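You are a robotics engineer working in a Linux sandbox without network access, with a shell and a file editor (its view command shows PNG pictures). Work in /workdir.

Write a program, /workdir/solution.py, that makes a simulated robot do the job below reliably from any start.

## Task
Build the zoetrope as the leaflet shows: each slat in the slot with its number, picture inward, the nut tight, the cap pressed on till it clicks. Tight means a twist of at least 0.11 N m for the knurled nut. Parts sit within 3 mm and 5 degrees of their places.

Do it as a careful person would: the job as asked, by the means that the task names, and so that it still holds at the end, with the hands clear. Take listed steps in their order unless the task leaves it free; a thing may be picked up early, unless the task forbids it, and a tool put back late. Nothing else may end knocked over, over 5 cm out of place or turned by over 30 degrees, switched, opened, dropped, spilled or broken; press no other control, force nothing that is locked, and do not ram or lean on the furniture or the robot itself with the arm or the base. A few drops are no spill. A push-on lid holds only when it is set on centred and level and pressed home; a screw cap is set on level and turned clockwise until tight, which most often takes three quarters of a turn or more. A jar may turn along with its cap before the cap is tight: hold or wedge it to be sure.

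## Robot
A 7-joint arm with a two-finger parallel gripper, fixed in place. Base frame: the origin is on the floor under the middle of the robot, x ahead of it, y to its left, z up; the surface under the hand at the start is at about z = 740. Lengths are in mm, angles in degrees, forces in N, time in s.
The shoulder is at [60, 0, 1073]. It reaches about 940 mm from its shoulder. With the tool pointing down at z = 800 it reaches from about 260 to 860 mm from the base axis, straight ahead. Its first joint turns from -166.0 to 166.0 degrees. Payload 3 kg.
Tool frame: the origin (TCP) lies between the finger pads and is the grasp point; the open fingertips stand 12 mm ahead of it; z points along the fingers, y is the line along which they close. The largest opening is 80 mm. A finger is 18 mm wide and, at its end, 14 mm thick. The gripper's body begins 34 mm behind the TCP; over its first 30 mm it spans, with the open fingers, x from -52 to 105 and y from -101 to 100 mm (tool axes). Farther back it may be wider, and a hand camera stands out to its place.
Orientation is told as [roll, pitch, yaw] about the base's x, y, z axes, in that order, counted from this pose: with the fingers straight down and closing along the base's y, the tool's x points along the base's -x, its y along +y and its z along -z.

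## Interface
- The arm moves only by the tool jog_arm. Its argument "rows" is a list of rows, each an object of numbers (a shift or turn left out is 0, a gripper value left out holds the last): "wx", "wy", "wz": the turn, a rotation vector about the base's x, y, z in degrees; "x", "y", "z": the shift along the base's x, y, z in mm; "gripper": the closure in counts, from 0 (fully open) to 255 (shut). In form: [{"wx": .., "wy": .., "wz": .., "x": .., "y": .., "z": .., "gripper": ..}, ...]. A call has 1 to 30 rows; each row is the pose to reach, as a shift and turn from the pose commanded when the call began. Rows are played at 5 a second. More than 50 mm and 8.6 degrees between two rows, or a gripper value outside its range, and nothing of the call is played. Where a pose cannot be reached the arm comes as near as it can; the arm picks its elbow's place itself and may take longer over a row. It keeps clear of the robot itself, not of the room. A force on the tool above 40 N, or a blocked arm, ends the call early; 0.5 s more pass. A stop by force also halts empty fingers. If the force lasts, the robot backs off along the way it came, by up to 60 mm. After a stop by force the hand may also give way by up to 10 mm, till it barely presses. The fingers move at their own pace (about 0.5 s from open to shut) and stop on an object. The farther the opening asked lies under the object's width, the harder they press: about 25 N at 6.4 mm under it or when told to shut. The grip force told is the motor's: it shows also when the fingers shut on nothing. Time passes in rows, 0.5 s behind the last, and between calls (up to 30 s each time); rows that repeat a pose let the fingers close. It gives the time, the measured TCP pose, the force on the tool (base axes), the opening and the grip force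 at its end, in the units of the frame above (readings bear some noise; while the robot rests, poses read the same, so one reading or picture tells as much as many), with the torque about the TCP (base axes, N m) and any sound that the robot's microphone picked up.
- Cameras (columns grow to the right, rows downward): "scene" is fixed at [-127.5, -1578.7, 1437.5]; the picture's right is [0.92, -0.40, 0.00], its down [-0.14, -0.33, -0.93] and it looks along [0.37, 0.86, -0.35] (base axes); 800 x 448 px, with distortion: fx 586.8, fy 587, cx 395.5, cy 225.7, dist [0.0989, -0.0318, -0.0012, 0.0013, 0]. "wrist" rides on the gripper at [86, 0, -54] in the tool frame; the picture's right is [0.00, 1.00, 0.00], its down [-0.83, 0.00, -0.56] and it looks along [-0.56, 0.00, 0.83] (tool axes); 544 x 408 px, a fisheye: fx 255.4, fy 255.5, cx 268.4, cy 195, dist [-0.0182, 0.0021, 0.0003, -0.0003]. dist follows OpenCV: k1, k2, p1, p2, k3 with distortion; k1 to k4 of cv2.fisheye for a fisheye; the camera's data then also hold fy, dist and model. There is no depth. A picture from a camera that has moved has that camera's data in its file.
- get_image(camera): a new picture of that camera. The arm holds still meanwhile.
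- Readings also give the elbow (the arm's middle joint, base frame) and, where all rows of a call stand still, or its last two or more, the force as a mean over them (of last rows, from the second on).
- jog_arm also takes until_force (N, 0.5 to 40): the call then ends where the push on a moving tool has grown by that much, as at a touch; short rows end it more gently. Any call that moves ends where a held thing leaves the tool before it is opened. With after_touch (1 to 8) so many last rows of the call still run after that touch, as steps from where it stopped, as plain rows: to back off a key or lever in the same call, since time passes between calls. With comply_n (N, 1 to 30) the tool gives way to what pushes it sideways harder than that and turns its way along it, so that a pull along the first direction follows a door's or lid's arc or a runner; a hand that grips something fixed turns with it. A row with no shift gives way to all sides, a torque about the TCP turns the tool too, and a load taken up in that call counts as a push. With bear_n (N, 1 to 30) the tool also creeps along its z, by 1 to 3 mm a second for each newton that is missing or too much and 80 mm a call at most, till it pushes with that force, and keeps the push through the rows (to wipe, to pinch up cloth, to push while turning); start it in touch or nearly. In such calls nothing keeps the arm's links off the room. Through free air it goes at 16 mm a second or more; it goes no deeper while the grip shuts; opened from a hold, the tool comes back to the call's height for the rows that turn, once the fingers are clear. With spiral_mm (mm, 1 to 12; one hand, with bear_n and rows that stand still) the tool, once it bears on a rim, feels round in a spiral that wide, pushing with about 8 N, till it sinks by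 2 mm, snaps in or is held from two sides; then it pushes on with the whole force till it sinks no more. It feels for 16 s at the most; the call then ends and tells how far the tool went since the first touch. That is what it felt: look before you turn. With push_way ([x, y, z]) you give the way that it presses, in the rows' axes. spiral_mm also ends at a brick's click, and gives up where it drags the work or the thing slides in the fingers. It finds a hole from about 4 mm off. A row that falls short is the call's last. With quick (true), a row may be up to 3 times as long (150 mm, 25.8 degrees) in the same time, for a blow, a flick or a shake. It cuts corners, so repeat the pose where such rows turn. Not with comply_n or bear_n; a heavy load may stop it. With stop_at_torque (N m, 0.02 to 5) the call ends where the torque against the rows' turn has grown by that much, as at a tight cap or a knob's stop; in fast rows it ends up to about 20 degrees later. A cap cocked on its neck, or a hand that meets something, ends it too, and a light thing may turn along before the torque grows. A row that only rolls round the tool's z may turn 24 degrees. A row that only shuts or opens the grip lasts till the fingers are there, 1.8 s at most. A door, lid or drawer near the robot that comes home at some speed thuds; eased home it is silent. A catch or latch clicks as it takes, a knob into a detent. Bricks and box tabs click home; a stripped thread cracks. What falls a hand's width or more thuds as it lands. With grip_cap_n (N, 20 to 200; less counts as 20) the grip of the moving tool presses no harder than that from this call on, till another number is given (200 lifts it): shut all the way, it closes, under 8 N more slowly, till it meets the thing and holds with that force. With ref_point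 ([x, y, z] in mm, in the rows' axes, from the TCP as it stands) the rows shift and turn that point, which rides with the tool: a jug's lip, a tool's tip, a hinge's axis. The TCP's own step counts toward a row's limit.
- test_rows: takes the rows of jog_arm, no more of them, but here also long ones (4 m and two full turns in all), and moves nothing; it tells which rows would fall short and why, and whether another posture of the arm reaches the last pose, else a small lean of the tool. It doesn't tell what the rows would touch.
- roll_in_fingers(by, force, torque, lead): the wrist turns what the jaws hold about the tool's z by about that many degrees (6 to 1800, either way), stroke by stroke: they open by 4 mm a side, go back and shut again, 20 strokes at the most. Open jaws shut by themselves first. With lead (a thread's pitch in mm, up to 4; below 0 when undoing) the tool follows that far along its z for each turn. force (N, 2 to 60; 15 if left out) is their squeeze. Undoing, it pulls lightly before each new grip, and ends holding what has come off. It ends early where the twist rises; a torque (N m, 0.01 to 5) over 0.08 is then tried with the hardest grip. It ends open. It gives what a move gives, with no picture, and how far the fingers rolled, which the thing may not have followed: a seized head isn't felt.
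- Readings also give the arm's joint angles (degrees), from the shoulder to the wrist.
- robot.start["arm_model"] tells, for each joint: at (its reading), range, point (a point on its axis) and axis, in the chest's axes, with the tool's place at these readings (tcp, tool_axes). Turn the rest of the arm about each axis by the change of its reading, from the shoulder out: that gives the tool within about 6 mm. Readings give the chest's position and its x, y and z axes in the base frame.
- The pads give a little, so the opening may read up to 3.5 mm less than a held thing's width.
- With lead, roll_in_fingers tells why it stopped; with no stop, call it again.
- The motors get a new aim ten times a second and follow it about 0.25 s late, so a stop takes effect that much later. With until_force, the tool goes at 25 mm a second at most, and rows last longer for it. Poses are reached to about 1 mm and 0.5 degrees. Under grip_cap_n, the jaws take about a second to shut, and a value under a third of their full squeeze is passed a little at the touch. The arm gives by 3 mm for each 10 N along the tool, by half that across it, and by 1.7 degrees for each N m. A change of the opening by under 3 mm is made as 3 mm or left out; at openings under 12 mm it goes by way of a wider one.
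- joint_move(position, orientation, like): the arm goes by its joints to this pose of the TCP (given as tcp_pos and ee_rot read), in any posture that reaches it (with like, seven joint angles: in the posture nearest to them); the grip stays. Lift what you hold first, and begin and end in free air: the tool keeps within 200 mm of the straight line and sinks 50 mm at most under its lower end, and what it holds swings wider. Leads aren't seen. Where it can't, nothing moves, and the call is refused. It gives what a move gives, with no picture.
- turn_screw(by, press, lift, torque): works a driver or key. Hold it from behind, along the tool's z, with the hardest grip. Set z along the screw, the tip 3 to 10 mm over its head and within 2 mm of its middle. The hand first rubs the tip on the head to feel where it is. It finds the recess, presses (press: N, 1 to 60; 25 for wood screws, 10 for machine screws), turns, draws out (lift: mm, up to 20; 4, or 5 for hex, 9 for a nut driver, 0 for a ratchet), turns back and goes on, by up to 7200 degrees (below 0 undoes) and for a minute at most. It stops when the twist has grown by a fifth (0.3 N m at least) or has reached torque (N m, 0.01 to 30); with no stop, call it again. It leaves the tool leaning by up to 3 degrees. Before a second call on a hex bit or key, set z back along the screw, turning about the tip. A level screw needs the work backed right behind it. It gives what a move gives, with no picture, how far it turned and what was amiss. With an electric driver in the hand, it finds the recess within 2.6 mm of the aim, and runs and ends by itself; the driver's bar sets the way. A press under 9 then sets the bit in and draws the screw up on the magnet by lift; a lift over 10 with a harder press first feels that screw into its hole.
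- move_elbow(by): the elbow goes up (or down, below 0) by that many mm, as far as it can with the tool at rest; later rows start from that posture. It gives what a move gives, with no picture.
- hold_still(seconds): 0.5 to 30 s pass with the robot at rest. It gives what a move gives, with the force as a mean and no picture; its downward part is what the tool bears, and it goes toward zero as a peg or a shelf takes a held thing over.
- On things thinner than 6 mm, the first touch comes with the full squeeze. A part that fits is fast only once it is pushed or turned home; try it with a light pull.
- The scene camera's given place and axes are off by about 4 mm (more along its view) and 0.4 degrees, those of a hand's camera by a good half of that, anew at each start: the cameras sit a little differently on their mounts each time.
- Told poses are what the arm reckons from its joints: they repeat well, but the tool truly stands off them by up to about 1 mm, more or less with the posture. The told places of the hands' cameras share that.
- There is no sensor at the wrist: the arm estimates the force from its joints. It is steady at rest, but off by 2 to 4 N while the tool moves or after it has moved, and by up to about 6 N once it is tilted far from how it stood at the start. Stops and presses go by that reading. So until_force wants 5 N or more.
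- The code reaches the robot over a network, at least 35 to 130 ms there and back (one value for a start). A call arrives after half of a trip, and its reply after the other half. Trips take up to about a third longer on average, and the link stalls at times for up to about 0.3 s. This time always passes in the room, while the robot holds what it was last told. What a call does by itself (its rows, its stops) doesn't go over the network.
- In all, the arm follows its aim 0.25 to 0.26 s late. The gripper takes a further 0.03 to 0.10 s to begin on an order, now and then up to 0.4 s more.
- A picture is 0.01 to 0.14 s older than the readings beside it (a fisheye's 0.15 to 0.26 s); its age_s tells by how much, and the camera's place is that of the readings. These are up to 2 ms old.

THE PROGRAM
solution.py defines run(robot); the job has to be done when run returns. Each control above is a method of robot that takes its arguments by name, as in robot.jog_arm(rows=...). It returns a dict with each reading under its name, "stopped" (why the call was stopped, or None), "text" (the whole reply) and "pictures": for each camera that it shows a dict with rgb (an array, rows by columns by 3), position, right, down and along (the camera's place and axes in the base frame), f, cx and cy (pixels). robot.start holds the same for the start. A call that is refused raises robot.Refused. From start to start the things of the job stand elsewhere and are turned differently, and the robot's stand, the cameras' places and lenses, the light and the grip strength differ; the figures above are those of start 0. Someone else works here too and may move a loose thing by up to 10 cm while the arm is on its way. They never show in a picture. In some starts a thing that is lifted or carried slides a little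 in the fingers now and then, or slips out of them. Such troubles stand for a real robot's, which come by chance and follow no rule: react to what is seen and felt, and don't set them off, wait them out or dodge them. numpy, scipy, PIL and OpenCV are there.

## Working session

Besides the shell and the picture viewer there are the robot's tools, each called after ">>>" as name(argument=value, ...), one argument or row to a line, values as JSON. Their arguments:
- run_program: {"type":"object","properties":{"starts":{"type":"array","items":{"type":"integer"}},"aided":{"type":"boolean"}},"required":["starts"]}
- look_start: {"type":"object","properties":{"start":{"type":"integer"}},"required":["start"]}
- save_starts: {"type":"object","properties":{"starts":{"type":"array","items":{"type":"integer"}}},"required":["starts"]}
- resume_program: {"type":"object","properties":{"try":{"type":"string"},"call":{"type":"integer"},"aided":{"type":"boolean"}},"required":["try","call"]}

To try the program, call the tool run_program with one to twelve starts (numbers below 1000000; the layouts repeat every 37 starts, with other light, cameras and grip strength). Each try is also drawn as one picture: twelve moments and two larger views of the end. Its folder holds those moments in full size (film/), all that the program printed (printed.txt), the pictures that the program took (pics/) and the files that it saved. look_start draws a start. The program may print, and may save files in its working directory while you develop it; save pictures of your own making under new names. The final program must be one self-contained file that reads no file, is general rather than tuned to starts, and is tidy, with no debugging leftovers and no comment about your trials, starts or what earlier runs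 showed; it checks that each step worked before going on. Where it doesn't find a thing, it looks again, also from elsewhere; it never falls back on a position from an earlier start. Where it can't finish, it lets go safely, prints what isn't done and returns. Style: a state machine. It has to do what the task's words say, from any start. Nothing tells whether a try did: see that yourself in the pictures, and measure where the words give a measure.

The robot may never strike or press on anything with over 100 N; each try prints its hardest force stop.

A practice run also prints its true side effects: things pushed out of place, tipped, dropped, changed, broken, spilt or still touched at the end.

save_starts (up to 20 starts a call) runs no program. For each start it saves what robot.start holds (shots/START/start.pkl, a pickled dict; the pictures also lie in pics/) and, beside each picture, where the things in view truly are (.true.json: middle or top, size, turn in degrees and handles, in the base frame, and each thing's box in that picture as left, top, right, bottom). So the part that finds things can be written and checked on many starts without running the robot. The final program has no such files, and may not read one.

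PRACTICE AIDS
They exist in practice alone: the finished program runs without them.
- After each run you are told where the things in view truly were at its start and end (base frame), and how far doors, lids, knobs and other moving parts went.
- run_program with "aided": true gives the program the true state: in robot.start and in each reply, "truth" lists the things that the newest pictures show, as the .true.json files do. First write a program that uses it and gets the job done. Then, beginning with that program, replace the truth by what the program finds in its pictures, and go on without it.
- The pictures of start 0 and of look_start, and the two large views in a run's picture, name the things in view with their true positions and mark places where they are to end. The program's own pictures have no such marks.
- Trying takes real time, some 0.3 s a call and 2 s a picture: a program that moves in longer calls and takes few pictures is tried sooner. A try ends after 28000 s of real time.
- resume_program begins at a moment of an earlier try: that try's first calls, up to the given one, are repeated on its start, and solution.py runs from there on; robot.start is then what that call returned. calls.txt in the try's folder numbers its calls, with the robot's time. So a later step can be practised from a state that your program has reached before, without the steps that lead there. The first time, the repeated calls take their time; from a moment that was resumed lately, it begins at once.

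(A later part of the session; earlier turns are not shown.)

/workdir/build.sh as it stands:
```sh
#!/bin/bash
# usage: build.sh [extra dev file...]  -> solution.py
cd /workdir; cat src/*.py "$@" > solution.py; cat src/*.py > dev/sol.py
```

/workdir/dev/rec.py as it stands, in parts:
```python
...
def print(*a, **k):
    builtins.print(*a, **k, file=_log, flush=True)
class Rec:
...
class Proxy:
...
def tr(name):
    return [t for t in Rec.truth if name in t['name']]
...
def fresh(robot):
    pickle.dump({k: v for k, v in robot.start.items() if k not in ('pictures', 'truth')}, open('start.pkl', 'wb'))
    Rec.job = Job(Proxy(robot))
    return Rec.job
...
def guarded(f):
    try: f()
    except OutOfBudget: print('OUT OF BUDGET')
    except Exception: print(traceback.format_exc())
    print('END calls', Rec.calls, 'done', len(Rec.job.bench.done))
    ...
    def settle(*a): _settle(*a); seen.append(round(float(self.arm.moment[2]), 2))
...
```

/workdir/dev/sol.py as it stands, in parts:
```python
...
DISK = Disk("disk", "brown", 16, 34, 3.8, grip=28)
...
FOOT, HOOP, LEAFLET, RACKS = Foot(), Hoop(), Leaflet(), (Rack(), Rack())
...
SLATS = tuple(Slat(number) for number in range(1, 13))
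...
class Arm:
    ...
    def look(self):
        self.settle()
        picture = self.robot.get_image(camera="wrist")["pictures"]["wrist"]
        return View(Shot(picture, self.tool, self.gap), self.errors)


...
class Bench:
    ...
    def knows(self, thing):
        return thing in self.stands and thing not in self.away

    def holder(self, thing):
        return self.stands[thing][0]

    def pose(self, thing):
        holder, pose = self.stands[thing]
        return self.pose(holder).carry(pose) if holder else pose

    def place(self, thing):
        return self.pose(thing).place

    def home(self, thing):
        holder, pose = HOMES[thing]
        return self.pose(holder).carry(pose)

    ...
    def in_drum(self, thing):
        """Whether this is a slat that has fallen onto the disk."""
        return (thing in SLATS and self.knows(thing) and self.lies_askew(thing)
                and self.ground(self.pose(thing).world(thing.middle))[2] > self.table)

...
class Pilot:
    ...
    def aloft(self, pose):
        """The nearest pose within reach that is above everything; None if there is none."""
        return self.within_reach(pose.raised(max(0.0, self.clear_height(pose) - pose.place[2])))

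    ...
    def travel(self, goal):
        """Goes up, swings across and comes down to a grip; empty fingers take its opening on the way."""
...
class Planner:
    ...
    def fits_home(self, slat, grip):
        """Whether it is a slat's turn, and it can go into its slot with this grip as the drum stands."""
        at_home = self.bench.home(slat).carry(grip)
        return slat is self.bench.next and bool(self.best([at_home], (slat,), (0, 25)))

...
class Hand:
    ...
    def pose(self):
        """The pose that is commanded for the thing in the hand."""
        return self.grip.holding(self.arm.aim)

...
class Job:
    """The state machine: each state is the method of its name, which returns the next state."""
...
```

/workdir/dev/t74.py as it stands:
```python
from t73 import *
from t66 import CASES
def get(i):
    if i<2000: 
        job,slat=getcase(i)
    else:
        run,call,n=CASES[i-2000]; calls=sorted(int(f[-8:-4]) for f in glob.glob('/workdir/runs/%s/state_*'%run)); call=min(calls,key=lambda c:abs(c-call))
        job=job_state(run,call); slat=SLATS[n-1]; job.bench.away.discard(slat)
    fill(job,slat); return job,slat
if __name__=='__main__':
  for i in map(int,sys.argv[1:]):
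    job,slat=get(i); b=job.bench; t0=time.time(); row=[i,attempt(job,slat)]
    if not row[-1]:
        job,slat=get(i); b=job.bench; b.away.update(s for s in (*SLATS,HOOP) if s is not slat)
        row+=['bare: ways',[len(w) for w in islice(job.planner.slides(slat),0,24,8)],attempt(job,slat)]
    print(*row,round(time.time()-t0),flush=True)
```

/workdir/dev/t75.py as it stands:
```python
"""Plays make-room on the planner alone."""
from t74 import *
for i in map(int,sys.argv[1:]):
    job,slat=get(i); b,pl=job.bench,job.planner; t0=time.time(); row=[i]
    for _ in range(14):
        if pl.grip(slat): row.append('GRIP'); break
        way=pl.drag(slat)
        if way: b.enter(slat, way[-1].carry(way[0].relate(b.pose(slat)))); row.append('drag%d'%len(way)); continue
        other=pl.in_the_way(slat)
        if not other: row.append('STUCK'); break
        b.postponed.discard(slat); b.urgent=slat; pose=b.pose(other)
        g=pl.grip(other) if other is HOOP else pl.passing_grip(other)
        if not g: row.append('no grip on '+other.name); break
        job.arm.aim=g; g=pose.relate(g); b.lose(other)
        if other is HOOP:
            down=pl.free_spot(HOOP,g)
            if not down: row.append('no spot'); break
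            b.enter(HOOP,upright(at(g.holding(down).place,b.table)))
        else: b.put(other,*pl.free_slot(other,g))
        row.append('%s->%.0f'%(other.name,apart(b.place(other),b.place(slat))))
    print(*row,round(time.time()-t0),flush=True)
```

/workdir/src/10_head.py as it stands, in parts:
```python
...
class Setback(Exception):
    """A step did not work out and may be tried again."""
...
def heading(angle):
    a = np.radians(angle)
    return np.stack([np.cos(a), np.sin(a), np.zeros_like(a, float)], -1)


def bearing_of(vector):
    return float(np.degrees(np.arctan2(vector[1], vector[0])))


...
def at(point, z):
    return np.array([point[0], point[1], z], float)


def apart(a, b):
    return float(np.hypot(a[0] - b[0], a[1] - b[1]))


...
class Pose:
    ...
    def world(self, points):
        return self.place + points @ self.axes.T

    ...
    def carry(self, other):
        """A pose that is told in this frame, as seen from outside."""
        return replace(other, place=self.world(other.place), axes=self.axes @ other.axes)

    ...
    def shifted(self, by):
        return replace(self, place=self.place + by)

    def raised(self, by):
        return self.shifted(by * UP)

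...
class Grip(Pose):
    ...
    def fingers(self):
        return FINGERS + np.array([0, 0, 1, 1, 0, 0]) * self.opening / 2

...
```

```bash
cd /workdir/dev; export OMP_NUM_THREADS=1; (timeout 560 python t75.py 1005 6 16 20 28 46 62 77 104 > /tmp/a.txt 2>&1 &) ; timeout 560 python t75.py 2000 2001 2002 2003 2004 2005 2006 2007 2008 > /tmp/b.txt 2>&1; sleep 5; cat /tmp/a.txt /tmp/b.txt
```

```text
1005 hoop->431 slat 12->377 drag3 GRIP 10
6 slat 10->411 slat 11->462 slat 12->513 drag10 GRIP 24
16 slat 5->455 slat 7->429 drag7 drag6 GRIP 47
20 STUCK 3
28 drag8 GRIP 4
46 slat 11->431 slat 12->379 drag7 drag9 GRIP 71
62 hoop->361 drag3 GRIP 6
77 hoop->374 slat 12->384 slat 10->304 slat 11->332 drag11 GRIP 33
104 hoop->385 slat 12->422 drag7 GRIP 15
2000 hoop->345 slat 5->373 slat 4->462 slat 3->410 slat 1->321 drag8 drag7 GRIP 73
2001 hoop->345 slat 5->151 slat 5->151 slat 5->151 slat 5->151 slat 5->151 slat 5->151 slat 5->151 slat 5->151 slat 5->151 slat 5->151 slat 5->151 slat 5->151 slat 5->151 185
2002 STUCK 6
2003 slat 1->73 slat 1->73 slat 1->73 slat 1->73 slat 1->73 slat 1->73 slat 1->73 slat 1->73 slat 1->73 slat 1->73 slat 1->73 slat 1->73 slat 1->73 slat 1->73 77
2004 drag7 drag7 GRIP 5
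2005 drag11 GRIP 1
2006 STUCK 9
2007 drag10 GRIP 3
2008 STUCK 8
```

```bash
cd /workdir/dev; export OMP_NUM_THREADS=1; cat > t77.py <<'EOF'
from t74 import *
for i in map(int,sys.argv[1:]):
    job,slat=get(i); b,pl=job.bench,job.planner
    print(i, slat.name, b.pose(slat).world(slat.middle).round(), 'tilt', round(b.pose(slat).tilt), 'disk', b.place(DISK).round(), 'in done', slat in b.done, 'in drum', b.in_drum(slat),
      'r', round(apart(b.pose(slat).world(slat.middle), b.place(DISK))), 'left', [t.name for t in b.left], 'racks', [b.place(r).round() for r in RACKS], 'hoop', b.place(HOOP).round(), 'leaflet', b.place(LEAFLET).round())
    print('   ', [(s.number, b.holder(s) and b.holder(s).name) for s in SLATS if b.knows(s)])
EOF
timeout 300 python t77.py 20 2001 2002 2003 2006 2008; cat t66.py | head -20; grep -n "def fill" -A12 t7*.py
```

```text
20 slat 2 [560. 454. 742.] tilt 90 disk [410. 447. 808.] in done False in drum False r 150 left ['slat 2', 'hoop'] racks [array([673., 247., 740.]), array([263., 702., 740.])] hoop [476. 185. 740.] leaflet [537. 556. 740.]
    [(1, 'disk'), (2, None), (3, 'disk'), (4, 'disk'), (5, 'disk'), (6, 'disk'), (7, 'disk'), (8, 'disk'), (9, 'disk'), (10, 'disk'), (11, 'disk'), (12, 'disk')]
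2001 slat 2 [607. -18. 742.] tilt 90 disk [463.  12. 808.] in done True in drum False r 147 left ['hoop'] racks [array([ 561., -292.,  740.]), array([563., 285., 740.])] hoop [ 383. -224.  740.] leaflet [ 691. -100.  740.]
    [(1, 'disk'), (2, None), (3, 'disk'), (4, 'disk'), (5, 'disk'), (6, 'disk'), (7, 'disk'), (8, 'disk'), (9, 'disk'), (10, 'disk'), (11, 'disk'), (12, 'disk')]
2002 slat 12 [576. -31. 743.] tilt 90 disk [478.  50. 808.] in done True in drum False r 127 left ['hoop'] racks [array([ 541., -267.,  740.]), array([579., 321., 740.])] hoop [ 366. -157.  740.] leaflet [686. 153. 740.]
    [(1, 'disk'), (2, 'disk'), (3, 'disk'), (4, 'disk'), (5, 'disk'), (6, 'disk'), (7, 'disk'), (8, 'disk'), (9, 'disk'), (10, 'disk'), (11, 'disk'), (12, None)]
2003 slat 11 [621. 300. 752.] tilt 82 disk [458. 328. 808.] in done True in drum False r 166 left ['hoop'] racks [array([685., 316., 740.]), array([435., 584., 740.])] hoop [606. 145. 740.] leaflet [717. 435. 740.]
    [(1, 'disk'), (2, 'disk'), (3, 'disk'), (4, 'disk'), (5, 'disk'), (6, 'disk'), (7, 'disk'), (8, 'disk'), (9, 'disk'), (10, 'disk'), (11, None), (12, 'disk')]
2006 slat 6 [739. 396. 760.] tilt 90 disk [561. 465. 807.] in done False in drum False r 191 left ['slat 6', 'hoop'] racks [array([341., 633., 739.]), array([746., 251., 739.])] hoop [539. 188. 739.] leaflet [590. 581. 739.]
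    [(1, 'disk'), (2, 'disk'), (3, 'disk'), (4, 'disk'), (5, 'disk'), (6, None), (7, 'disk'), (8, 'disk'), (9, 'disk'), (10, 'disk'), (11, 'disk'), (12, 'disk')]
2008 slat 6 [741. 397. 760.] tilt 90 disk [562. 465. 807.] in done True in drum False r 191 left ['hoop'] racks [array([341., 633., 739.]), array([746., 251., 739.])] hoop [539. 188. 739.] leaflet [590. 581. 739.]
    [(1, 'disk'), (2, 'disk'), (3, 'disk'), (4, 'disk'), (5, 'disk'), (6, None), (7, 'disk'), (8, 'disk'), (9, 'disk'), (10, 'disk'), (11, 'disk'), (12, 'disk')]
from t18 import *
CASES=[('069_start222',677,2),('069_start222',1151,2),('069_start224',1009,12),('069_start228',1600,11),('069_start228',1799,12),('069_start229',516,5),('069_start229',565,6),('069_start229',1391,5),('069_start229',1455,6)]
def topview(job, thing, marks=()):
    b=job.bench; c=b.pose(thing).world(thing.middle); im=np.full((500,500,3),255,np.uint8)
    px=lambda p: tuple((np.array([250-(p[1]-c[1]),250-(p[0]-c[0])])).round().astype(int))
    for p in b.free_spots: cv2.circle(im,px(p),1,(200,200,200),-1)
    for p in b.solids((thing,)): cv2.circle(im,px(p),1,(0,0,0) if p[2]>b.table+30 else (0,150,0),-1)
    for p in b.pose(thing).world(thing.points): cv2.circle(im,px(p),2,(255,0,0),-1)
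    sh=job.arm.chain.shoulder; cv2.line(im,px(c+unit(sh-c)*200),px(c+unit(sh-c)*240),(0,0,255),2)
    for p in marks: cv2.circle(im,px(p),3,(0,0,255),-1)
    cv2.putText(im,'%.0f'%apart(c,sh),(5,20),0,.6,(0,0,0))
    return im
if __name__=='__main__':
  ims=[]
  for run,call,n in CASES:
    calls=sorted(int(f[-8:-4]) for f in glob.glob('/workdir/runs/%s/state_*'%run)); call=min(calls,key=lambda c:abs(c-call))
    job=job_state(run,call); thing=SLATS[n-1]; job.bench.away.discard(thing); pl=job.planner; pose=job.bench.pose(thing)
    t0=time.time(); g=pl.grip(thing)
    points=pose.world(thing.points)
    tops = [at(spot, points[np.hypot(*(points - spot).T[:2]) < 15, 2].max()) for spot in pose.world(thing.middle * [[1], [0.4], [1.6]])]
t71.py:14:def fill(job,slat):
t71.py-15-    for s in SLATS:
t71.py-16-        if s is not slat: job.bench.mount(s)
t71.py-17-if __name__=='__main__':
t71.py-18-    ids=[int(a) for a in sys.argv[3:]] or range(len(cases))
t71.py-19-    for i in list(ids)[int(sys.argv[1])::int(sys.argv[2])]:
t71.py-20-        job,slat=case(i); t0=time.time(); r=attempt(job,slat)
t71.py-21-        if not r:
t71.py-22-            fill(job,slat); r=attempt(job,slat); r=r and 'late '+r
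t71.py-23-        print(i,cases[i][0],slat.name,'edge' if abs(cases[i][4][2,1])>.5 else 'flat',r,round(time.time()-t0),flush=True)
```

```bash
cd /workdir/dev; export OMP_NUM_THREADS=1; sed -i 's/job.bench.away.discard(slat)$/job.bench.lose(slat); job.bench.away.discard(slat)/' t74.py; (timeout 400 python t75.py 2001 > /tmp/a.txt 2>&1 &) ; timeout 400 python t75.py 2003 2002 > /tmp/b.txt 2>&1; sleep 20; cat /tmp/a.txt /tmp/b.txt; cat y12.py
```

```text
2003 slat 1->433 slat 12->381 GRIP 12
2002 STUCK 6


def run(robot):
    """Dev: the whole job with deliberate drops of slats over the drum."""
    Rec.budget = 2200
    job = fresh(robot); arm, bench = job.arm, job.bench
    rng = np.random.default_rng(int(abs(robot.start['tcp_pos'][0] * 70 + robot.start['tcp_pos'][1] * 30)) + 1)
    doomed = {SLATS[rng.integers(1, 5)], SLATS[rng.integers(5, 9)], SLATS[rng.integers(9, 12)]}
    seat = Job.seat_slat
    def dropping(self):
        slat = self.thing
        if slat not in doomed or slat is not bench.next or not self.planner.fits_home(slat, self.hand.grip):
            return seat(self)
        doomed.discard(slat)
        over = bench.home(slat).raised(25).carry(self.hand.grip)
        spot = bench.place(DISK) + 88 * np.sqrt(rng.uniform()) * heading(rng.uniform(0, 360))
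        over = self.pilot.aloft(over.shifted(at(spot - bench.home(slat).place, 0))) or over
        self.pilot.travel(over)
        arm.fingers(17); arm.fingers(0); arm.settle(2)
        arm.look()
        homes = [bench.home(s).world(s.middle) for s in bench.done if s in SLATS]
        lost = [t for t in tr('slat') if t.get('tilt', 0) > 6 or (apart(t['centre'], bench.place(DISK)) < 110 and min([np.linalg.norm(t['centre'] - h) for h in homes] + [99]) > 6)]
        raise Setback('DROPPED %s at r=%.0f -> %s' % (slat.name, apart(arm.tool.place, bench.place(DISK)),
                      [('r=%.0f' % apart(t['centre'], bench.place(DISK)), t['centre'], t['tilt']) for t in lost]))
    Job.seat_slat = dropping
    guarded(job.run)
```

```bash
cd /workdir; cat > dev/y13.py <<'EOF'


def run(robot):
    """Dev: the whole job with a deliberate drop of a slat beside the drum."""
    Rec.budget = 2000
    job = fresh(robot); arm, bench = job.arm, job.bench
    rng = np.random.default_rng(int(abs(robot.start['tcp_pos'][0] * 70 + robot.start['tcp_pos'][1] * 30)) + 1)
    doomed = {SLATS[rng.integers(2, 10)]}
    seat = Job.seat_slat
    def dropping(self):
        slat = self.thing
        if slat not in doomed or slat is not bench.next or not self.planner.fits_home(slat, self.hand.grip):
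            return seat(self)
        doomed.discard(slat)
        over = bench.home(slat).raised(25).carry(self.hand.grip)
        towards = bearing_of(bench.place(RACKS[rng.integers(2)]) - bench.place(DISK)) + rng.uniform(-40, 40)
        spot = bench.place(DISK) + rng.uniform(112, 135) * heading(towards)
        over = self.pilot.aloft(over.shifted(at(spot - bench.home(slat).place, 0))) or over
        self.pilot.travel(over)
        arm.fingers(17); arm.fingers(0); arm.settle(2)
        arm.look()
        lost = [t for t in tr('slat') if t.get('tilt', 0) > 6]
        raise Setback('DROPPED %s at r=%.0f -> %s' % (slat.name, apart(arm.tool.place, bench.place(DISK)),
                      [('r=%.0f' % apart(t['centre'], bench.place(DISK)), t['centre'], t['tilt']) for t in lost]))
    Job.seat_slat = dropping
    guarded(job.run)
EOF
./build.sh dev/rec.py dev/y13.py; cat /tmp/a.txt; cat dev/sm.sh dev/lg.sh
```

```text
#!/bin/bash
# one line per start of a run
for d in /workdir/runs/$1_start*; do f=$d/log.txt
echo "$(basename $d): $(grep -c TROUBLE $f) troubles, $(grep -c '^STRAIGHTEN' $f) straighten, $(grep -c '^INSPECT' $f) inspect, t=$(grep -o ' t=[0-9]*' $f | tail -1 | cut -d= -f2), $(grep 'END calls' $f) | $(grep -h 'Stopped\|Built\|BUDGET\|Traceback' $f | cut -c1-150) | $(grep '   hoop' $f | tail -1) | maxlean $(grep leans $f | tail -1 | sed 's/.*\[//; s/\].*//' | tr -s ' ' '\n' | tr -d '-' | sort -g | tail -1)"
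done
#!/bin/bash
# short view of a run's logs
for d in /workdir/runs/$1_start${2:-*}; do echo "== $(basename $d)"; grep -v '^FETCH\|^SEAT_SLAT\|^THREAD\|^TIGHTEN\|^PRESS\|^SURVEY\|^STRAIGHTEN\|slow \|heard: snap\|rose to the torque\|sink 1[78]\.. of 24\|sink [678]\.. of 12\|^RECOVER\|^SEAT_HOOP\|^INSPECT\|   grip \|twist\|HAND\|leans' $d/log.txt | sed 's/; the commanded pose is now the measured one//' | uniq | cut -c1-${3:-170}; grep leans $d/log.txt | tail -1; done
```

>>> run_program(
  starts=[246,247,248,249,250,251,252,253,254,255],
  aided=true,
)

```text
start 246: the program ran to its end; ended at 1763 s after 1105 calls; force stops 0; side effects: none; picture: runs/072_start246/film.png
truly, at the start (base frame, mm): iron foot middle [644.0, -103.0, 809.0], turned 83.0 degrees; wooden column middle [869.0, 351.0, 758.0], turned 1.0 degrees; thrust bearing middle [608.0, 298.0, 745.0], turned 89.0 degrees; slotted drum disk middle [544.0, 139.0, 757.0], turned 7.0 degrees; nylon collar middle [621.0, -550.0, 744.0], turned -57.0 degrees; picture slat middle [739.0, -276.0, 794.0], turned -89.0 degrees; picture slat middle [723.0, 227.0, 794.0], turned -86.0 degrees; picture slat middle [740.0, -380.0, 794.0], turned -89.0 degrees; picture slat middle [729.0, 123.0, 794.0], turned -86.0 degrees; picture slat middle [736.0, 19.0, 794.0], turned -86.0 degrees; picture slat middle [741.0, -484.0, 794.0], turned -89.0 degrees; picture slat middle [720.0, 279.0, 794.0], turned -86.0 degrees; picture slat middle [740.0, -328.0, 794.0], turned -89.0 degrees; picture slat middle [733.0, 71.0, 794.0], turned -86.0 degrees; picture slat middle [741.0, -432.0, 794.0], turned -89.0 degrees; picture slat middle [726.0, 175.0, 794.0], turned -86.0 degrees
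truly, at the end (base frame, mm): iron foot middle [644.0, -103.0, 809.0], turned 80.0 degrees; slotted drum disk middle [644.0, -104.0, 825.0], turned -46.0 degrees; nylon collar middle [644.0, -104.0, 846.0], turned -104.0 degrees; picture slat middle [707.0, -43.0, 862.0], turned -46.0 degrees; picture slat middle [730.0, -82.0, 862.0], turned -76.0 degrees; picture slat middle [729.0, -128.0, 862.0], turned -106.0 degrees; picture slat middle [706.0, -167.0, 862.0], turned -136.0 degrees; picture slat middle [665.0, -189.0, 862.0], turned -166.0 degrees; picture slat middle [620.0, -188.0, 862.0], turned 164.0 degrees; picture slat middle [581.0, -165.0, 862.0], turned 134.0 degrees; picture slat middle [559.0, -125.0, 862.0], turned 103.0 degrees; picture slat middle [560.0, -80.0, 862.0], turned 74.0 degrees; picture slat middle [583.0, -40.0, 862.0], turned 44.0 degrees; picture slat middle [623.0, -18.0, 862.0], turned 14.0 degrees; picture slat middle [668.0, -19.0, 862.0], turned -17.0 degrees; rim hoop middle [645.0, -103.0, 907.0], turned 39.0 degrees

start 247: the program ran to its end; ended at 1328 s after 827 calls; force stops 0; side effects: none; picture: runs/072_start247/film.png
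truly, at the start (base frame, mm): iron foot middle [271.0, 264.0, 809.0], turned 26.0 degrees; wooden column middle [-59.0, 651.0, 758.0], turned -131.0 degrees; slotted drum disk middle [176.0, 498.0, 757.0], turned 133.0 degrees; nylon collar middle [552.0, 22.0, 744.0], turned -52.0 degrees; picture slat middle [510.0, 403.0, 794.0], turned -50.0 degrees; picture slat middle [201.0, 703.0, 794.0], turned -39.0 degrees; picture slat middle [577.0, 324.0, 794.0], turned -50.0 degrees; picture slat middle [281.0, 637.0, 794.0], turned -39.0 degrees; picture slat middle [362.0, 572.0, 794.0], turned -39.0 degrees; picture slat middle [644.0, 244.0, 794.0], turned -50.0 degrees; picture slat middle [160.0, 736.0, 794.0], turned -39.0 degrees; picture slat middle [543.0, 364.0, 794.0], turned -50.0 degrees; picture slat middle [321.0, 605.0, 794.0], turned -39.0 degrees; picture slat middle [610.0, 284.0, 794.0], turned -50.0 degrees; picture slat middle [241.0, 670.0, 794.0], turned -39.0 degrees; picture slat middle [476.0, 443.0, 794.0], turned -50.0 degrees
truly, at the end (base frame, mm): iron foot middle [271.0, 264.0, 809.0], turned 23.0 degrees; slotted drum disk middle [271.0, 263.0, 825.0], turned 75.0 degrees; nylon collar middle [271.0, 263.0, 846.0], turned 9.0 degrees; picture slat middle [186.0, 286.0, 862.0], turned 75.0 degrees; picture slat middle [208.0, 325.0, 862.0], turned 45.0 degrees; picture slat middle [248.0, 348.0, 862.0], turned 16.0 degrees; picture slat middle [293.0, 348.0, 862.0], turned -15.0 degrees; picture slat middle [333.0, 326.0, 862.0], turned -44.0 degrees; picture slat middle [356.0, 287.0, 862.0], turned -75.0 degrees; picture slat middle [356.0, 241.0, 862.0], turned -105.0 degrees; picture slat middle [294.0, 179.0, 862.0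], turned -165.0 degrees; picture slat middle [248.0, 178.0, 862.0], turned 166.0 degrees; picture slat middle [209.0, 201.0, 862.0], turned 136.0 degrees; picture slat middle [186.0, 240.0, 862.0], turned 106.0 degrees; rim hoop middle [271.0, 264.0, 907.0], turned -44.0 degrees; knurled nut middle [271.0, 264.0, 859.0], turned 156.0 degrees

start 248: the program ran to its end; ended at 1474 s after 915 calls; force stops 0; side effects: none; picture: runs/072_start248/film.png
truly, at the start (base frame, mm): iron foot middle [388.0, 279.0, 809.0], turned -177.0 degrees; wooden column middle [79.0, 555.0, 758.0], turned -131.0 degrees; slotted drum disk middle [187.0, 428.0, 757.0], turned 35.0 degrees; nylon collar middle [648.0, 153.0, 744.0], turned 33.0 degrees; picture slat middle [679.0, 231.0, 794.0], turned -39.0 degrees; picture slat middle [246.0, 639.0, 794.0], turned -47.0 degrees; picture slat middle [760.0, 165.0, 794.0], turned -39.0 degrees; picture slat middle [316.0, 563.0, 794.0], turned -47.0 degrees; picture slat middle [387.0, 487.0, 794.0], turned -47.0 degrees; picture slat middle [840.0, 99.0, 794.0], turned -39.0 degrees; picture slat middle [210.0, 678.0, 794.0], turned -47.0 degrees; picture slat middle [720.0, 198.0, 794.0], turned -39.0 degrees; picture slat middle [351.0, 525.0, 794.0], turned -47.0 degrees; picture slat middle [800.0, 132.0, 794.0], turned -39.0 degrees; picture slat middle [281.0, 601.0, 794.0], turned -47.0 degrees; picture slat middle [639.0, 264.0, 794.0], turned -39.0 degrees
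truly, at the end (base frame, mm): iron foot middle [388.0, 279.0, 809.0], turned -179.0 degrees; slotted drum disk middle [388.0, 279.0, 825.0], turned 28.0 degrees; nylon collar middle [387.0, 279.0, 846.0], turned 61.0 degrees; picture slat middle [346.0, 357.0, 862.0], turned 28.0 degrees; picture slat middle [390.0, 367.0, 862.0], turned -2.0 degrees; picture slat middle [434.0, 354.0, 862.0], turned -32.0 degrees; picture slat middle [465.0, 321.0, 862.0], turned -62.0 degrees; picture slat middle [475.0, 277.0, 862.0], turned -92.0 degrees; picture slat middle [385.0, 192.0, 862.0], turned 178.0 degrees; picture slat middle [341.0, 205.0, 862.0], turned 148.0 degrees; picture slat middle [310.0, 238.0, 862.0], turned 118.0 degrees; picture slat middle [299.0, 282.0, 862.0], turned 88.0 degrees; picture slat middle [313.0, 326.0, 862.0], turned 58.0 degrees; rim hoop middle [387.0, 279.0, 907.0], turned 37.0 degrees; knurled nut middle [388.0, 279.0, 859.0], turned 149.0 degrees; spindle cap middle [388.0, 279.0, 877.0], turned 141.0 degrees

start 249: the program ran to its end; ended at 1213 s after 767 calls; force stops 0; side effects: none; picture: runs/072_start249/film.png
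truly, at the start (base frame, mm): iron foot middle [335.0, 355.0, 809.0], turned -147.0 degrees; wooden column middle [21.0, 637.0, 758.0], turned -109.0 degrees; thrust bearing middle [387.0, 791.0, 745.0], turned -50.0 degrees; slotted drum disk middle [216.0, 524.0, 757.0], turned -48.0 degrees; nylon collar middle [685.0, 77.0, 744.0], turned 88.0 degrees; picture slat middle [589.0, 320.0, 794.0], turned -40.0 degrees; picture slat middle [212.0, 742.0, 794.0], turned -45.0 degrees; picture slat middle [668.0, 253.0, 794.0], turned -40.0 degrees; picture slat middle [285.0, 668.0, 794.0], turned -45.0 degrees; picture slat middle [359.0, 595.0, 794.0], turned -45.0 degrees; picture slat middle [748.0, 186.0, 794.0], turned -40.0 degrees; picture slat middle [175.0, 779.0, 794.0], turned -45.0 degrees; picture slat middle [628.0, 286.0, 794.0], turned -40.0 degrees; picture slat middle [322.0, 632.0, 794.0], turned -45.0 degrees; picture slat middle [708.0, 219.0, 794.0], turned -40.0 degrees; picture slat middle [248.0, 705.0, 794.0], turned -45.0 degrees
truly, at the end (base frame, mm): iron foot middle [334.0, 355.0, 809.0], turned -148.0 degrees; slotted drum disk middle [334.0, 355.0, 825.0], turned -45.0 degrees; nylon collar middle [334.0, 355.0, 846.0], turned -18.0 degrees; picture slat middle [396.0, 416.0, 862.0], turned -45.0 degrees; picture slat middle [419.0, 377.0, 862.0], turned -75.0 degrees; picture slat middle [419.0, 332.0, 862.0], turned -105.0 degrees; picture slat middle [396.0, 292.0, 862.0], turned -135.0 degrees; picture slat middle [356.0, 269.0, 862.0], turned -165.0 degrees; picture slat middle [310.0, 269.0, 862.0], turned 165.0 degrees; picture slat middle [271.0, 293.0, 862.0], turned 135.0 degrees; picture slat middle [249.0,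 333.0, 862.0], turned 105.0 degrees; picture slat middle [249.0, 378.0, 862.0], turned 75.0 degrees; picture slat middle [272.0, 418.0, 862.0], turned 45.0 degrees; picture slat middle [311.0, 440.0, 862.0], turned 15.0 degrees; picture slat middle [356.0, 439.0, 862.0], turned -15.0 degrees; rim hoop middle [333.0, 354.0, 907.0], turned 49.0 degrees

start 250: the program ran to its end; ended at 1635 s after 1003 calls; force stops 0; side effects: none; picture: runs/072_start250/film.png
truly, at the start (base frame, mm): iron foot middle [400.0, -101.0, 809.0], turned -98.0 degrees; wooden column middle [401.0, 309.0, 758.0], turned 88.0 degrees; thrust bearing middle [466.0, 378.0, 745.0], turned -17.0 degrees; slotted drum disk middle [383.0, 141.0, 757.0], turned -94.0 degrees; nylon collar middle [387.0, -473.0, 744.0], turned -149.0 degrees; picture slat middle [610.0, -274.0, 794.0], turned -93.0 degrees; picture slat middle [549.0, 299.0, 794.0], turned -84.0 degrees; picture slat middle [604.0, -378.0, 794.0], turned -93.0 degrees; picture slat middle [561.0, 195.0, 794.0], turned -84.0 degrees; picture slat middle [572.0, 92.0, 794.0], turned -84.0 degrees; picture slat middle [598.0, -482.0, 794.0], turned -93.0 degrees; picture slat middle [543.0, 350.0, 794.0], turned -84.0 degrees; picture slat middle [607.0, -326.0, 794.0], turned -93.0 degrees; picture slat middle [567.0, 144.0, 794.0], turned -84.0 degrees; picture slat middle [601.0, -430.0, 794.0], turned -93.0 degrees; picture slat middle [555.0, 247.0, 794.0], turned -84.0 degrees
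truly, at the end (base frame, mm): iron foot middle [400.0, -99.0, 809.0], turned -99.0 degrees; slotted drum disk middle [400.0, -100.0, 825.0], turned 16.0 degrees; nylon collar middle [400.0, -100.0, 846.0], turned 92.0 degrees; picture slat middle [376.0, -16.0, 862.0], turned 16.0 degrees; picture slat middle [421.0, -15.0, 862.0], turned -14.0 degrees; picture slat middle [461.0, -37.0, 862.0], turned -44.0 degrees; picture slat middle [484.0, -76.0, 862.0], turned -74.0 degrees; picture slat middle [485.0, -121.0, 862.0], turned -104.0 degrees; picture slat middle [463.0, -161.0, 862.0], turned -134.0 degrees; picture slat middle [424.0, -184.0, 862.0], turned -164.0 degrees; picture slat middle [338.0, -163.0, 862.0], turned 136.0 degrees; picture slat middle [315.0, -123.0, 862.0], turned 106.0 degrees; picture slat middle [315.0, -78.0, 862.0], turned 76.0 degrees; picture slat middle [337.0, -38.0, 862.0], turned 46.0 degrees; rim hoop middle [400.0, -101.0, 907.0], turned -96.0 degrees; knurled nut middle [400.0, -99.0, 859.0], turned 112.0 degrees

start 251: the program ran to its end; ended at 1414 s after 893 calls; force stops 0; side effects: none; picture: runs/072_start251/film.png
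truly, at the start (base frame, mm): iron foot middle [351.0, 417.0, 809.0], turned 51.0 degrees; wooden column middle [308.0, 833.0, 758.0], turned 145.0 degrees; thrust bearing middle [205.0, 375.0, 745.0], turned 126.0 degrees; slotted drum disk middle [196.0, 592.0, 757.0], turned 133.0 degrees; picture slat middle [696.0, 366.0, 794.0], turned -51.0 degrees; picture slat middle [255.0, 756.0, 794.0], turned -47.0 degrees; picture slat middle [761.0, 285.0, 794.0], turned -51.0 degrees; picture slat middle [326.0, 680.0, 794.0], turned -47.0 degrees; picture slat middle [398.0, 604.0, 794.0], turned -47.0 degrees; picture slat middle [826.0, 204.0, 794.0], turned -51.0 degrees; picture slat middle [220.0, 793.0, 794.0], turned -47.0 degrees; picture slat middle [728.0, 325.0, 794.0], turned -51.0 degrees; picture slat middle [362.0, 642.0, 794.0], turned -47.0 degrees; picture slat middle [794.0, 244.0, 794.0], turned -51.0 degrees; picture slat middle [291.0, 718.0, 794.0], turned -47.0 degrees; picture slat middle [663.0, 406.0, 794.0], turned -51.0 degrees
truly, at the end (base frame, mm): iron foot middle [351.0, 417.0, 809.0], turned 51.0 degrees; wooden column middle [351.0, 417.0, 780.0], turned 25.0 degrees; slotted drum disk middle [351.0, 417.0, 825.0], turned 135.0 degrees; nylon collar middle [351.0, 417.0, 846.0], turned 52.0 degrees; picture slat middle [289.0, 355.0, 862.0], turned 135.0 degrees; picture slat middle [266.0, 395.0, 862.0], turned 105.0 degrees; picture slat middle [266.0, 440.0, 862.0], turned 75.0 degrees; picture slat middle [288.0, 479.0, 862.0], turned 45.0 degrees; picture slat middle [328.0, 502.0, 862.0], turned 15.0 degrees; picture slat middle [374.0, 502.0, 862.0], turned -15.0 degrees; picture slat middle [413.0, 479.0, 862.0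], turned -45.0 degrees; picture slat middle [436.0, 440.0, 862.0], turned -75.0 degrees; picture slat middle [374.0, 332.0, 862.0], turned -165.0 degrees; picture slat middle [328.0, 332.0, 862.0], turned 165.0 degrees; rim hoop middle [351.0, 418.0, 907.0], turned 156.0 degrees; knurled nut middle [351.0, 417.0, 859.0], turned 52.0 degrees

start 252: the program ran to its end; ended at 1466 s after 883 calls; force stops 0; side effects: none; picture: runs/072_start252/film.png
truly, at the start (base frame, mm): iron foot middle [365.0, 269.0, 809.0], turned -33.0 degrees; wooden column middle [109.0, 574.0, 758.0], turned -135.0 degrees; thrust bearing middle [284.0, 739.0, 745.0], turned 165.0 degrees; slotted drum disk middle [191.0, 433.0, 757.0], turned -45.0 degrees; nylon collar middle [790.0, 335.0, 744.0], turned -109.0 degrees; picture slat middle [659.0, 244.0, 794.0], turned -49.0 degrees; picture slat middle [269.0, 595.0, 794.0], turned -46.0 degrees; picture slat middle [727.0, 165.0, 794.0], turned -49.0 degrees; picture slat middle [341.0, 520.0, 794.0], turned -46.0 degrees; picture slat middle [413.0, 445.0, 794.0], turned -46.0 degrees; picture slat middle [795.0, 87.0, 794.0], turned -49.0 degrees; picture slat middle [233.0, 632.0, 794.0], turned -46.0 degrees; picture slat middle [693.0, 205.0, 794.0], turned -49.0 degrees; picture slat middle [377.0, 482.0, 794.0], turned -46.0 degrees; picture slat middle [761.0, 126.0, 794.0], turned -49.0 degrees; picture slat middle [305.0, 557.0, 794.0], turned -46.0 degrees
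truly, at the end (base frame, mm): iron foot middle [364.0, 269.0, 809.0], turned -33.0 degrees; slotted drum disk middle [364.0, 269.0, 825.0], turned -44.0 degrees; nylon collar middle [364.0, 269.0, 846.0], turned -108.0 degrees; picture slat middle [425.0, 332.0, 862.0], turned -44.0 degrees; picture slat middle [448.0, 293.0, 862.0], turned -74.0 degrees; picture slat middle [449.0, 247.0, 862.0], turned -104.0 degrees; picture slat middle [427.0, 207.0, 862.0], turned -134.0 degrees; picture slat middle [387.0, 184.0, 862.0], turned -164.0 degrees; picture slat middle [342.0, 184.0, 862.0], turned 166.0 degrees; picture slat middle [302.0, 206.0, 862.0], turned 135.0 degrees; picture slat middle [279.0, 245.0, 862.0], turned 105.0 degrees; picture slat middle [279.0, 291.0, 862.0], turned 76.0 degrees; picture slat middle [301.0, 330.0, 862.0], turned 45.0 degrees; picture slat middle [340.0, 354.0, 862.0], turned 15.0 degrees; picture slat middle [385.0, 354.0, 862.0], turned -14.0 degrees; rim hoop middle [365.0, 269.0, 907.0], turned -23.0 degrees

start 253: the program ran to its end; ended at 1300 s after 824 calls; force stops 0; side effects: none; picture: runs/072_start253/film.png
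truly, at the start (base frame, mm): iron foot middle [405.0, 267.0, 809.0], turned 24.0 degrees; wooden column middle [86.0, 539.0, 758.0], turned -79.0 degrees; thrust bearing middle [8.0, 550.0, 745.0], turned 37.0 degrees; slotted drum disk middle [190.0, 401.0, 757.0], turned -45.0 degrees; nylon collar middle [675.0, -34.0, 744.0], turned -55.0 degrees; picture slat middle [687.0, 241.0, 794.0], turned -51.0 degrees; picture slat middle [198.0, 628.0, 794.0], turned -33.0 degrees; picture slat middle [753.0, 161.0, 794.0], turned -51.0 degrees; picture slat middle [284.0, 570.0, 794.0], turned -33.0 degrees; picture slat middle [371.0, 513.0, 794.0], turned -33.0 degrees; picture slat middle [819.0, 80.0, 794.0], turned -51.0 degrees; picture slat middle [154.0, 656.0, 794.0], turned -33.0 degrees; picture slat middle [720.0, 201.0, 794.0], turned -51.0 degrees; picture slat middle [328.0, 542.0, 794.0], turned -33.0 degrees; picture slat middle [786.0, 120.0, 794.0], turned -51.0 degrees; picture slat middle [241.0, 599.0, 794.0], turned -33.0 degrees
truly, at the end (base frame, mm): iron foot middle [404.0, 268.0, 809.0], turned 18.0 degrees; wooden column middle [405.0, 268.0, 780.0], turned 20.0 degrees; slotted drum disk middle [405.0, 268.0, 825.0], turned -66.0 degrees; nylon collar middle [404.0, 268.0, 846.0], turned 134.0 degrees; picture slat middle [485.0, 304.0, 862.0], turned -66.0 degrees; picture slat middle [492.0, 259.0, 862.0], turned -96.0 degrees; picture slat middle [475.0, 216.0, 862.0], turned -126.0 degrees; picture slat middle [440.0, 187.0, 862.0], turned -156.0 degrees; picture slat middle [395.0, 181.0, 862.0], turned 174.0 degrees; picture slat middle [353.0, 197.0, 862.0], turned 144.0 degrees; picture slat middle [324.0, 233.0, 862.0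], turned 114.0 degrees; picture slat middle [317.0, 278.0, 862.0], turned 84.0 degrees; picture slat middle [334.0, 320.0, 862.0], turned 54.0 degrees; picture slat middle [369.0, 349.0, 862.0], turned 24.0 degrees; picture slat middle [415.0, 356.0, 862.0], turned -6.0 degrees; picture slat middle [457.0, 339.0, 862.0], turned -36.0 degrees

start 254: the program ran to its end; ended at 1495 s after 909 calls; force stops 2, the hardest at 44 N; side effects: none; picture: runs/072_start254/film.png
truly, at the start (base frame, mm): iron foot middle [527.0, 321.0, 809.0], turned -19.0 degrees; wooden column middle [259.0, 705.0, 758.0], turned 174.0 degrees; thrust bearing middle [156.0, 625.0, 745.0], turned -157.0 degrees; slotted drum disk middle [326.0, 512.0, 757.0], turned 135.0 degrees; nylon collar middle [684.0, -57.0, 744.0], turned 149.0 degrees; picture slat middle [782.0, 246.0, 794.0], turned -49.0 degrees; picture slat middle [411.0, 645.0, 794.0], turned -47.0 degrees; picture slat middle [849.0, 167.0, 794.0], turned -49.0 degrees; picture slat middle [482.0, 569.0, 794.0], turned -47.0 degrees; picture slat middle [553.0, 492.0, 794.0], turned -47.0 degrees; picture slat middle [917.0, 88.0, 794.0], turned -49.0 degrees; picture slat middle [376.0, 683.0, 794.0], turned -47.0 degrees; picture slat middle [816.0, 207.0, 794.0], turned -49.0 degrees; picture slat middle [517.0, 531.0, 794.0], turned -47.0 degrees; picture slat middle [883.0, 128.0, 794.0], turned -49.0 degrees; picture slat middle [447.0, 607.0, 794.0], turned -47.0 degrees
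truly, at the end (base frame, mm): iron foot middle [527.0, 321.0, 809.0], turned -20.0 degrees; slotted drum disk middle [527.0, 320.0, 825.0], turned 133.0 degrees; nylon collar middle [527.0, 320.0, 846.0], turned 148.0 degrees; picture slat middle [463.0, 260.0, 862.0], turned 133.0 degrees; picture slat middle [442.0, 301.0, 862.0], turned 103.0 degrees; picture slat middle [444.0, 346.0, 862.0], turned 73.0 degrees; picture slat middle [467.0, 384.0, 862.0], turned 43.0 degrees; picture slat middle [508.0, 406.0, 862.0], turned 13.0 degrees; picture slat middle [553.0, 405.0, 862.0], turned -17.0 degrees; picture slat middle [591.0, 380.0, 862.0], turned -47.0 degrees; picture slat middle [613.0, 340.0, 862.0], turned -77.0 degrees; picture slat middle [611.0, 295.0, 862.0], turned -107.0 degrees; picture slat middle [587.0, 256.0, 862.0], turned -137.0 degrees; picture slat middle [547.0, 235.0, 862.0], turned -167.0 degrees; picture slat middle [501.0, 236.0, 862.0], turned 163.0 degrees; rim hoop middle [529.0, 320.0, 907.0], turned -109.0 degrees

start 255: the program ran to its end; ended at 1746 s after 1054 calls; force stops 1, the hardest at 42 N; side effects: none; picture: runs/072_start255/film.png
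truly, at the start (base frame, mm): iron foot middle [359.0, 325.0, 809.0], turned 54.0 degrees; wooden column middle [12.0, 665.0, 758.0], turned 66.0 degrees; thrust bearing middle [364.0, 757.0, 745.0], turned -106.0 degrees; slotted drum disk middle [218.0, 504.0, 757.0], turned -36.0 degrees; nylon collar middle [570.0, 36.0, 744.0], turned 133.0 degrees; picture slat middle [619.0, 365.0, 794.0], turned -49.0 degrees; picture slat middle [249.0, 707.0, 794.0], turned -44.0 degrees; picture slat middle [688.0, 287.0, 794.0], turned -49.0 degrees; picture slat middle [323.0, 634.0, 794.0], turned -44.0 degrees; picture slat middle [397.0, 561.0, 794.0], turned -44.0 degrees; picture slat middle [757.0, 209.0, 794.0], turned -49.0 degrees; picture slat middle [212.0, 743.0, 794.0], turned -44.0 degrees; picture slat middle [654.0, 326.0, 794.0], turned -49.0 degrees; picture slat middle [360.0, 597.0, 794.0], turned -44.0 degrees; picture slat middle [723.0, 248.0, 794.0], turned -49.0 degrees; picture slat middle [286.0, 670.0, 794.0], turned -44.0 degrees
truly, at the end (base frame, mm): iron foot middle [358.0, 325.0, 809.0], turned 54.0 degrees; slotted drum disk middle [358.0, 325.0, 825.0], turned -26.0 degrees; picture slat middle [397.0, 405.0, 862.0], turned -26.0 degrees; picture slat middle [428.0, 373.0, 862.0], turned -56.0 degrees; picture slat middle [449.0, 331.0, 862.0], turned -86.0 degrees; picture slat middle [440.0, 285.0, 862.0], turned -116.0 degrees; picture slat middle [407.0, 252.0, 862.0], turned -146.0 degrees; picture slat middle [363.0, 241.0, 862.0], turned -176.0 degrees; picture slat middle [286.0, 233.0, 785.0], turned 148.0 degrees; picture slat middle [285.0, 277.0, 862.0], turned 124.0 degrees; picture slat middle [270.0, 320.0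, 862.0], turned 94.0 degrees; picture slat middle [279.0, 364.0, 862.0], turned 64.0 degrees; picture slat middle [310.0, 396.0, 862.0], turned 34.0 degrees; picture slat middle [352.0, 413.0, 862.0], turned 4.0 degrees; rim hoop middle [532.0, 184.0, 747.0], turned -46.0 degrees; knurled nut middle [358.0, 325.0, 859.0], turned 57.0 degrees
```

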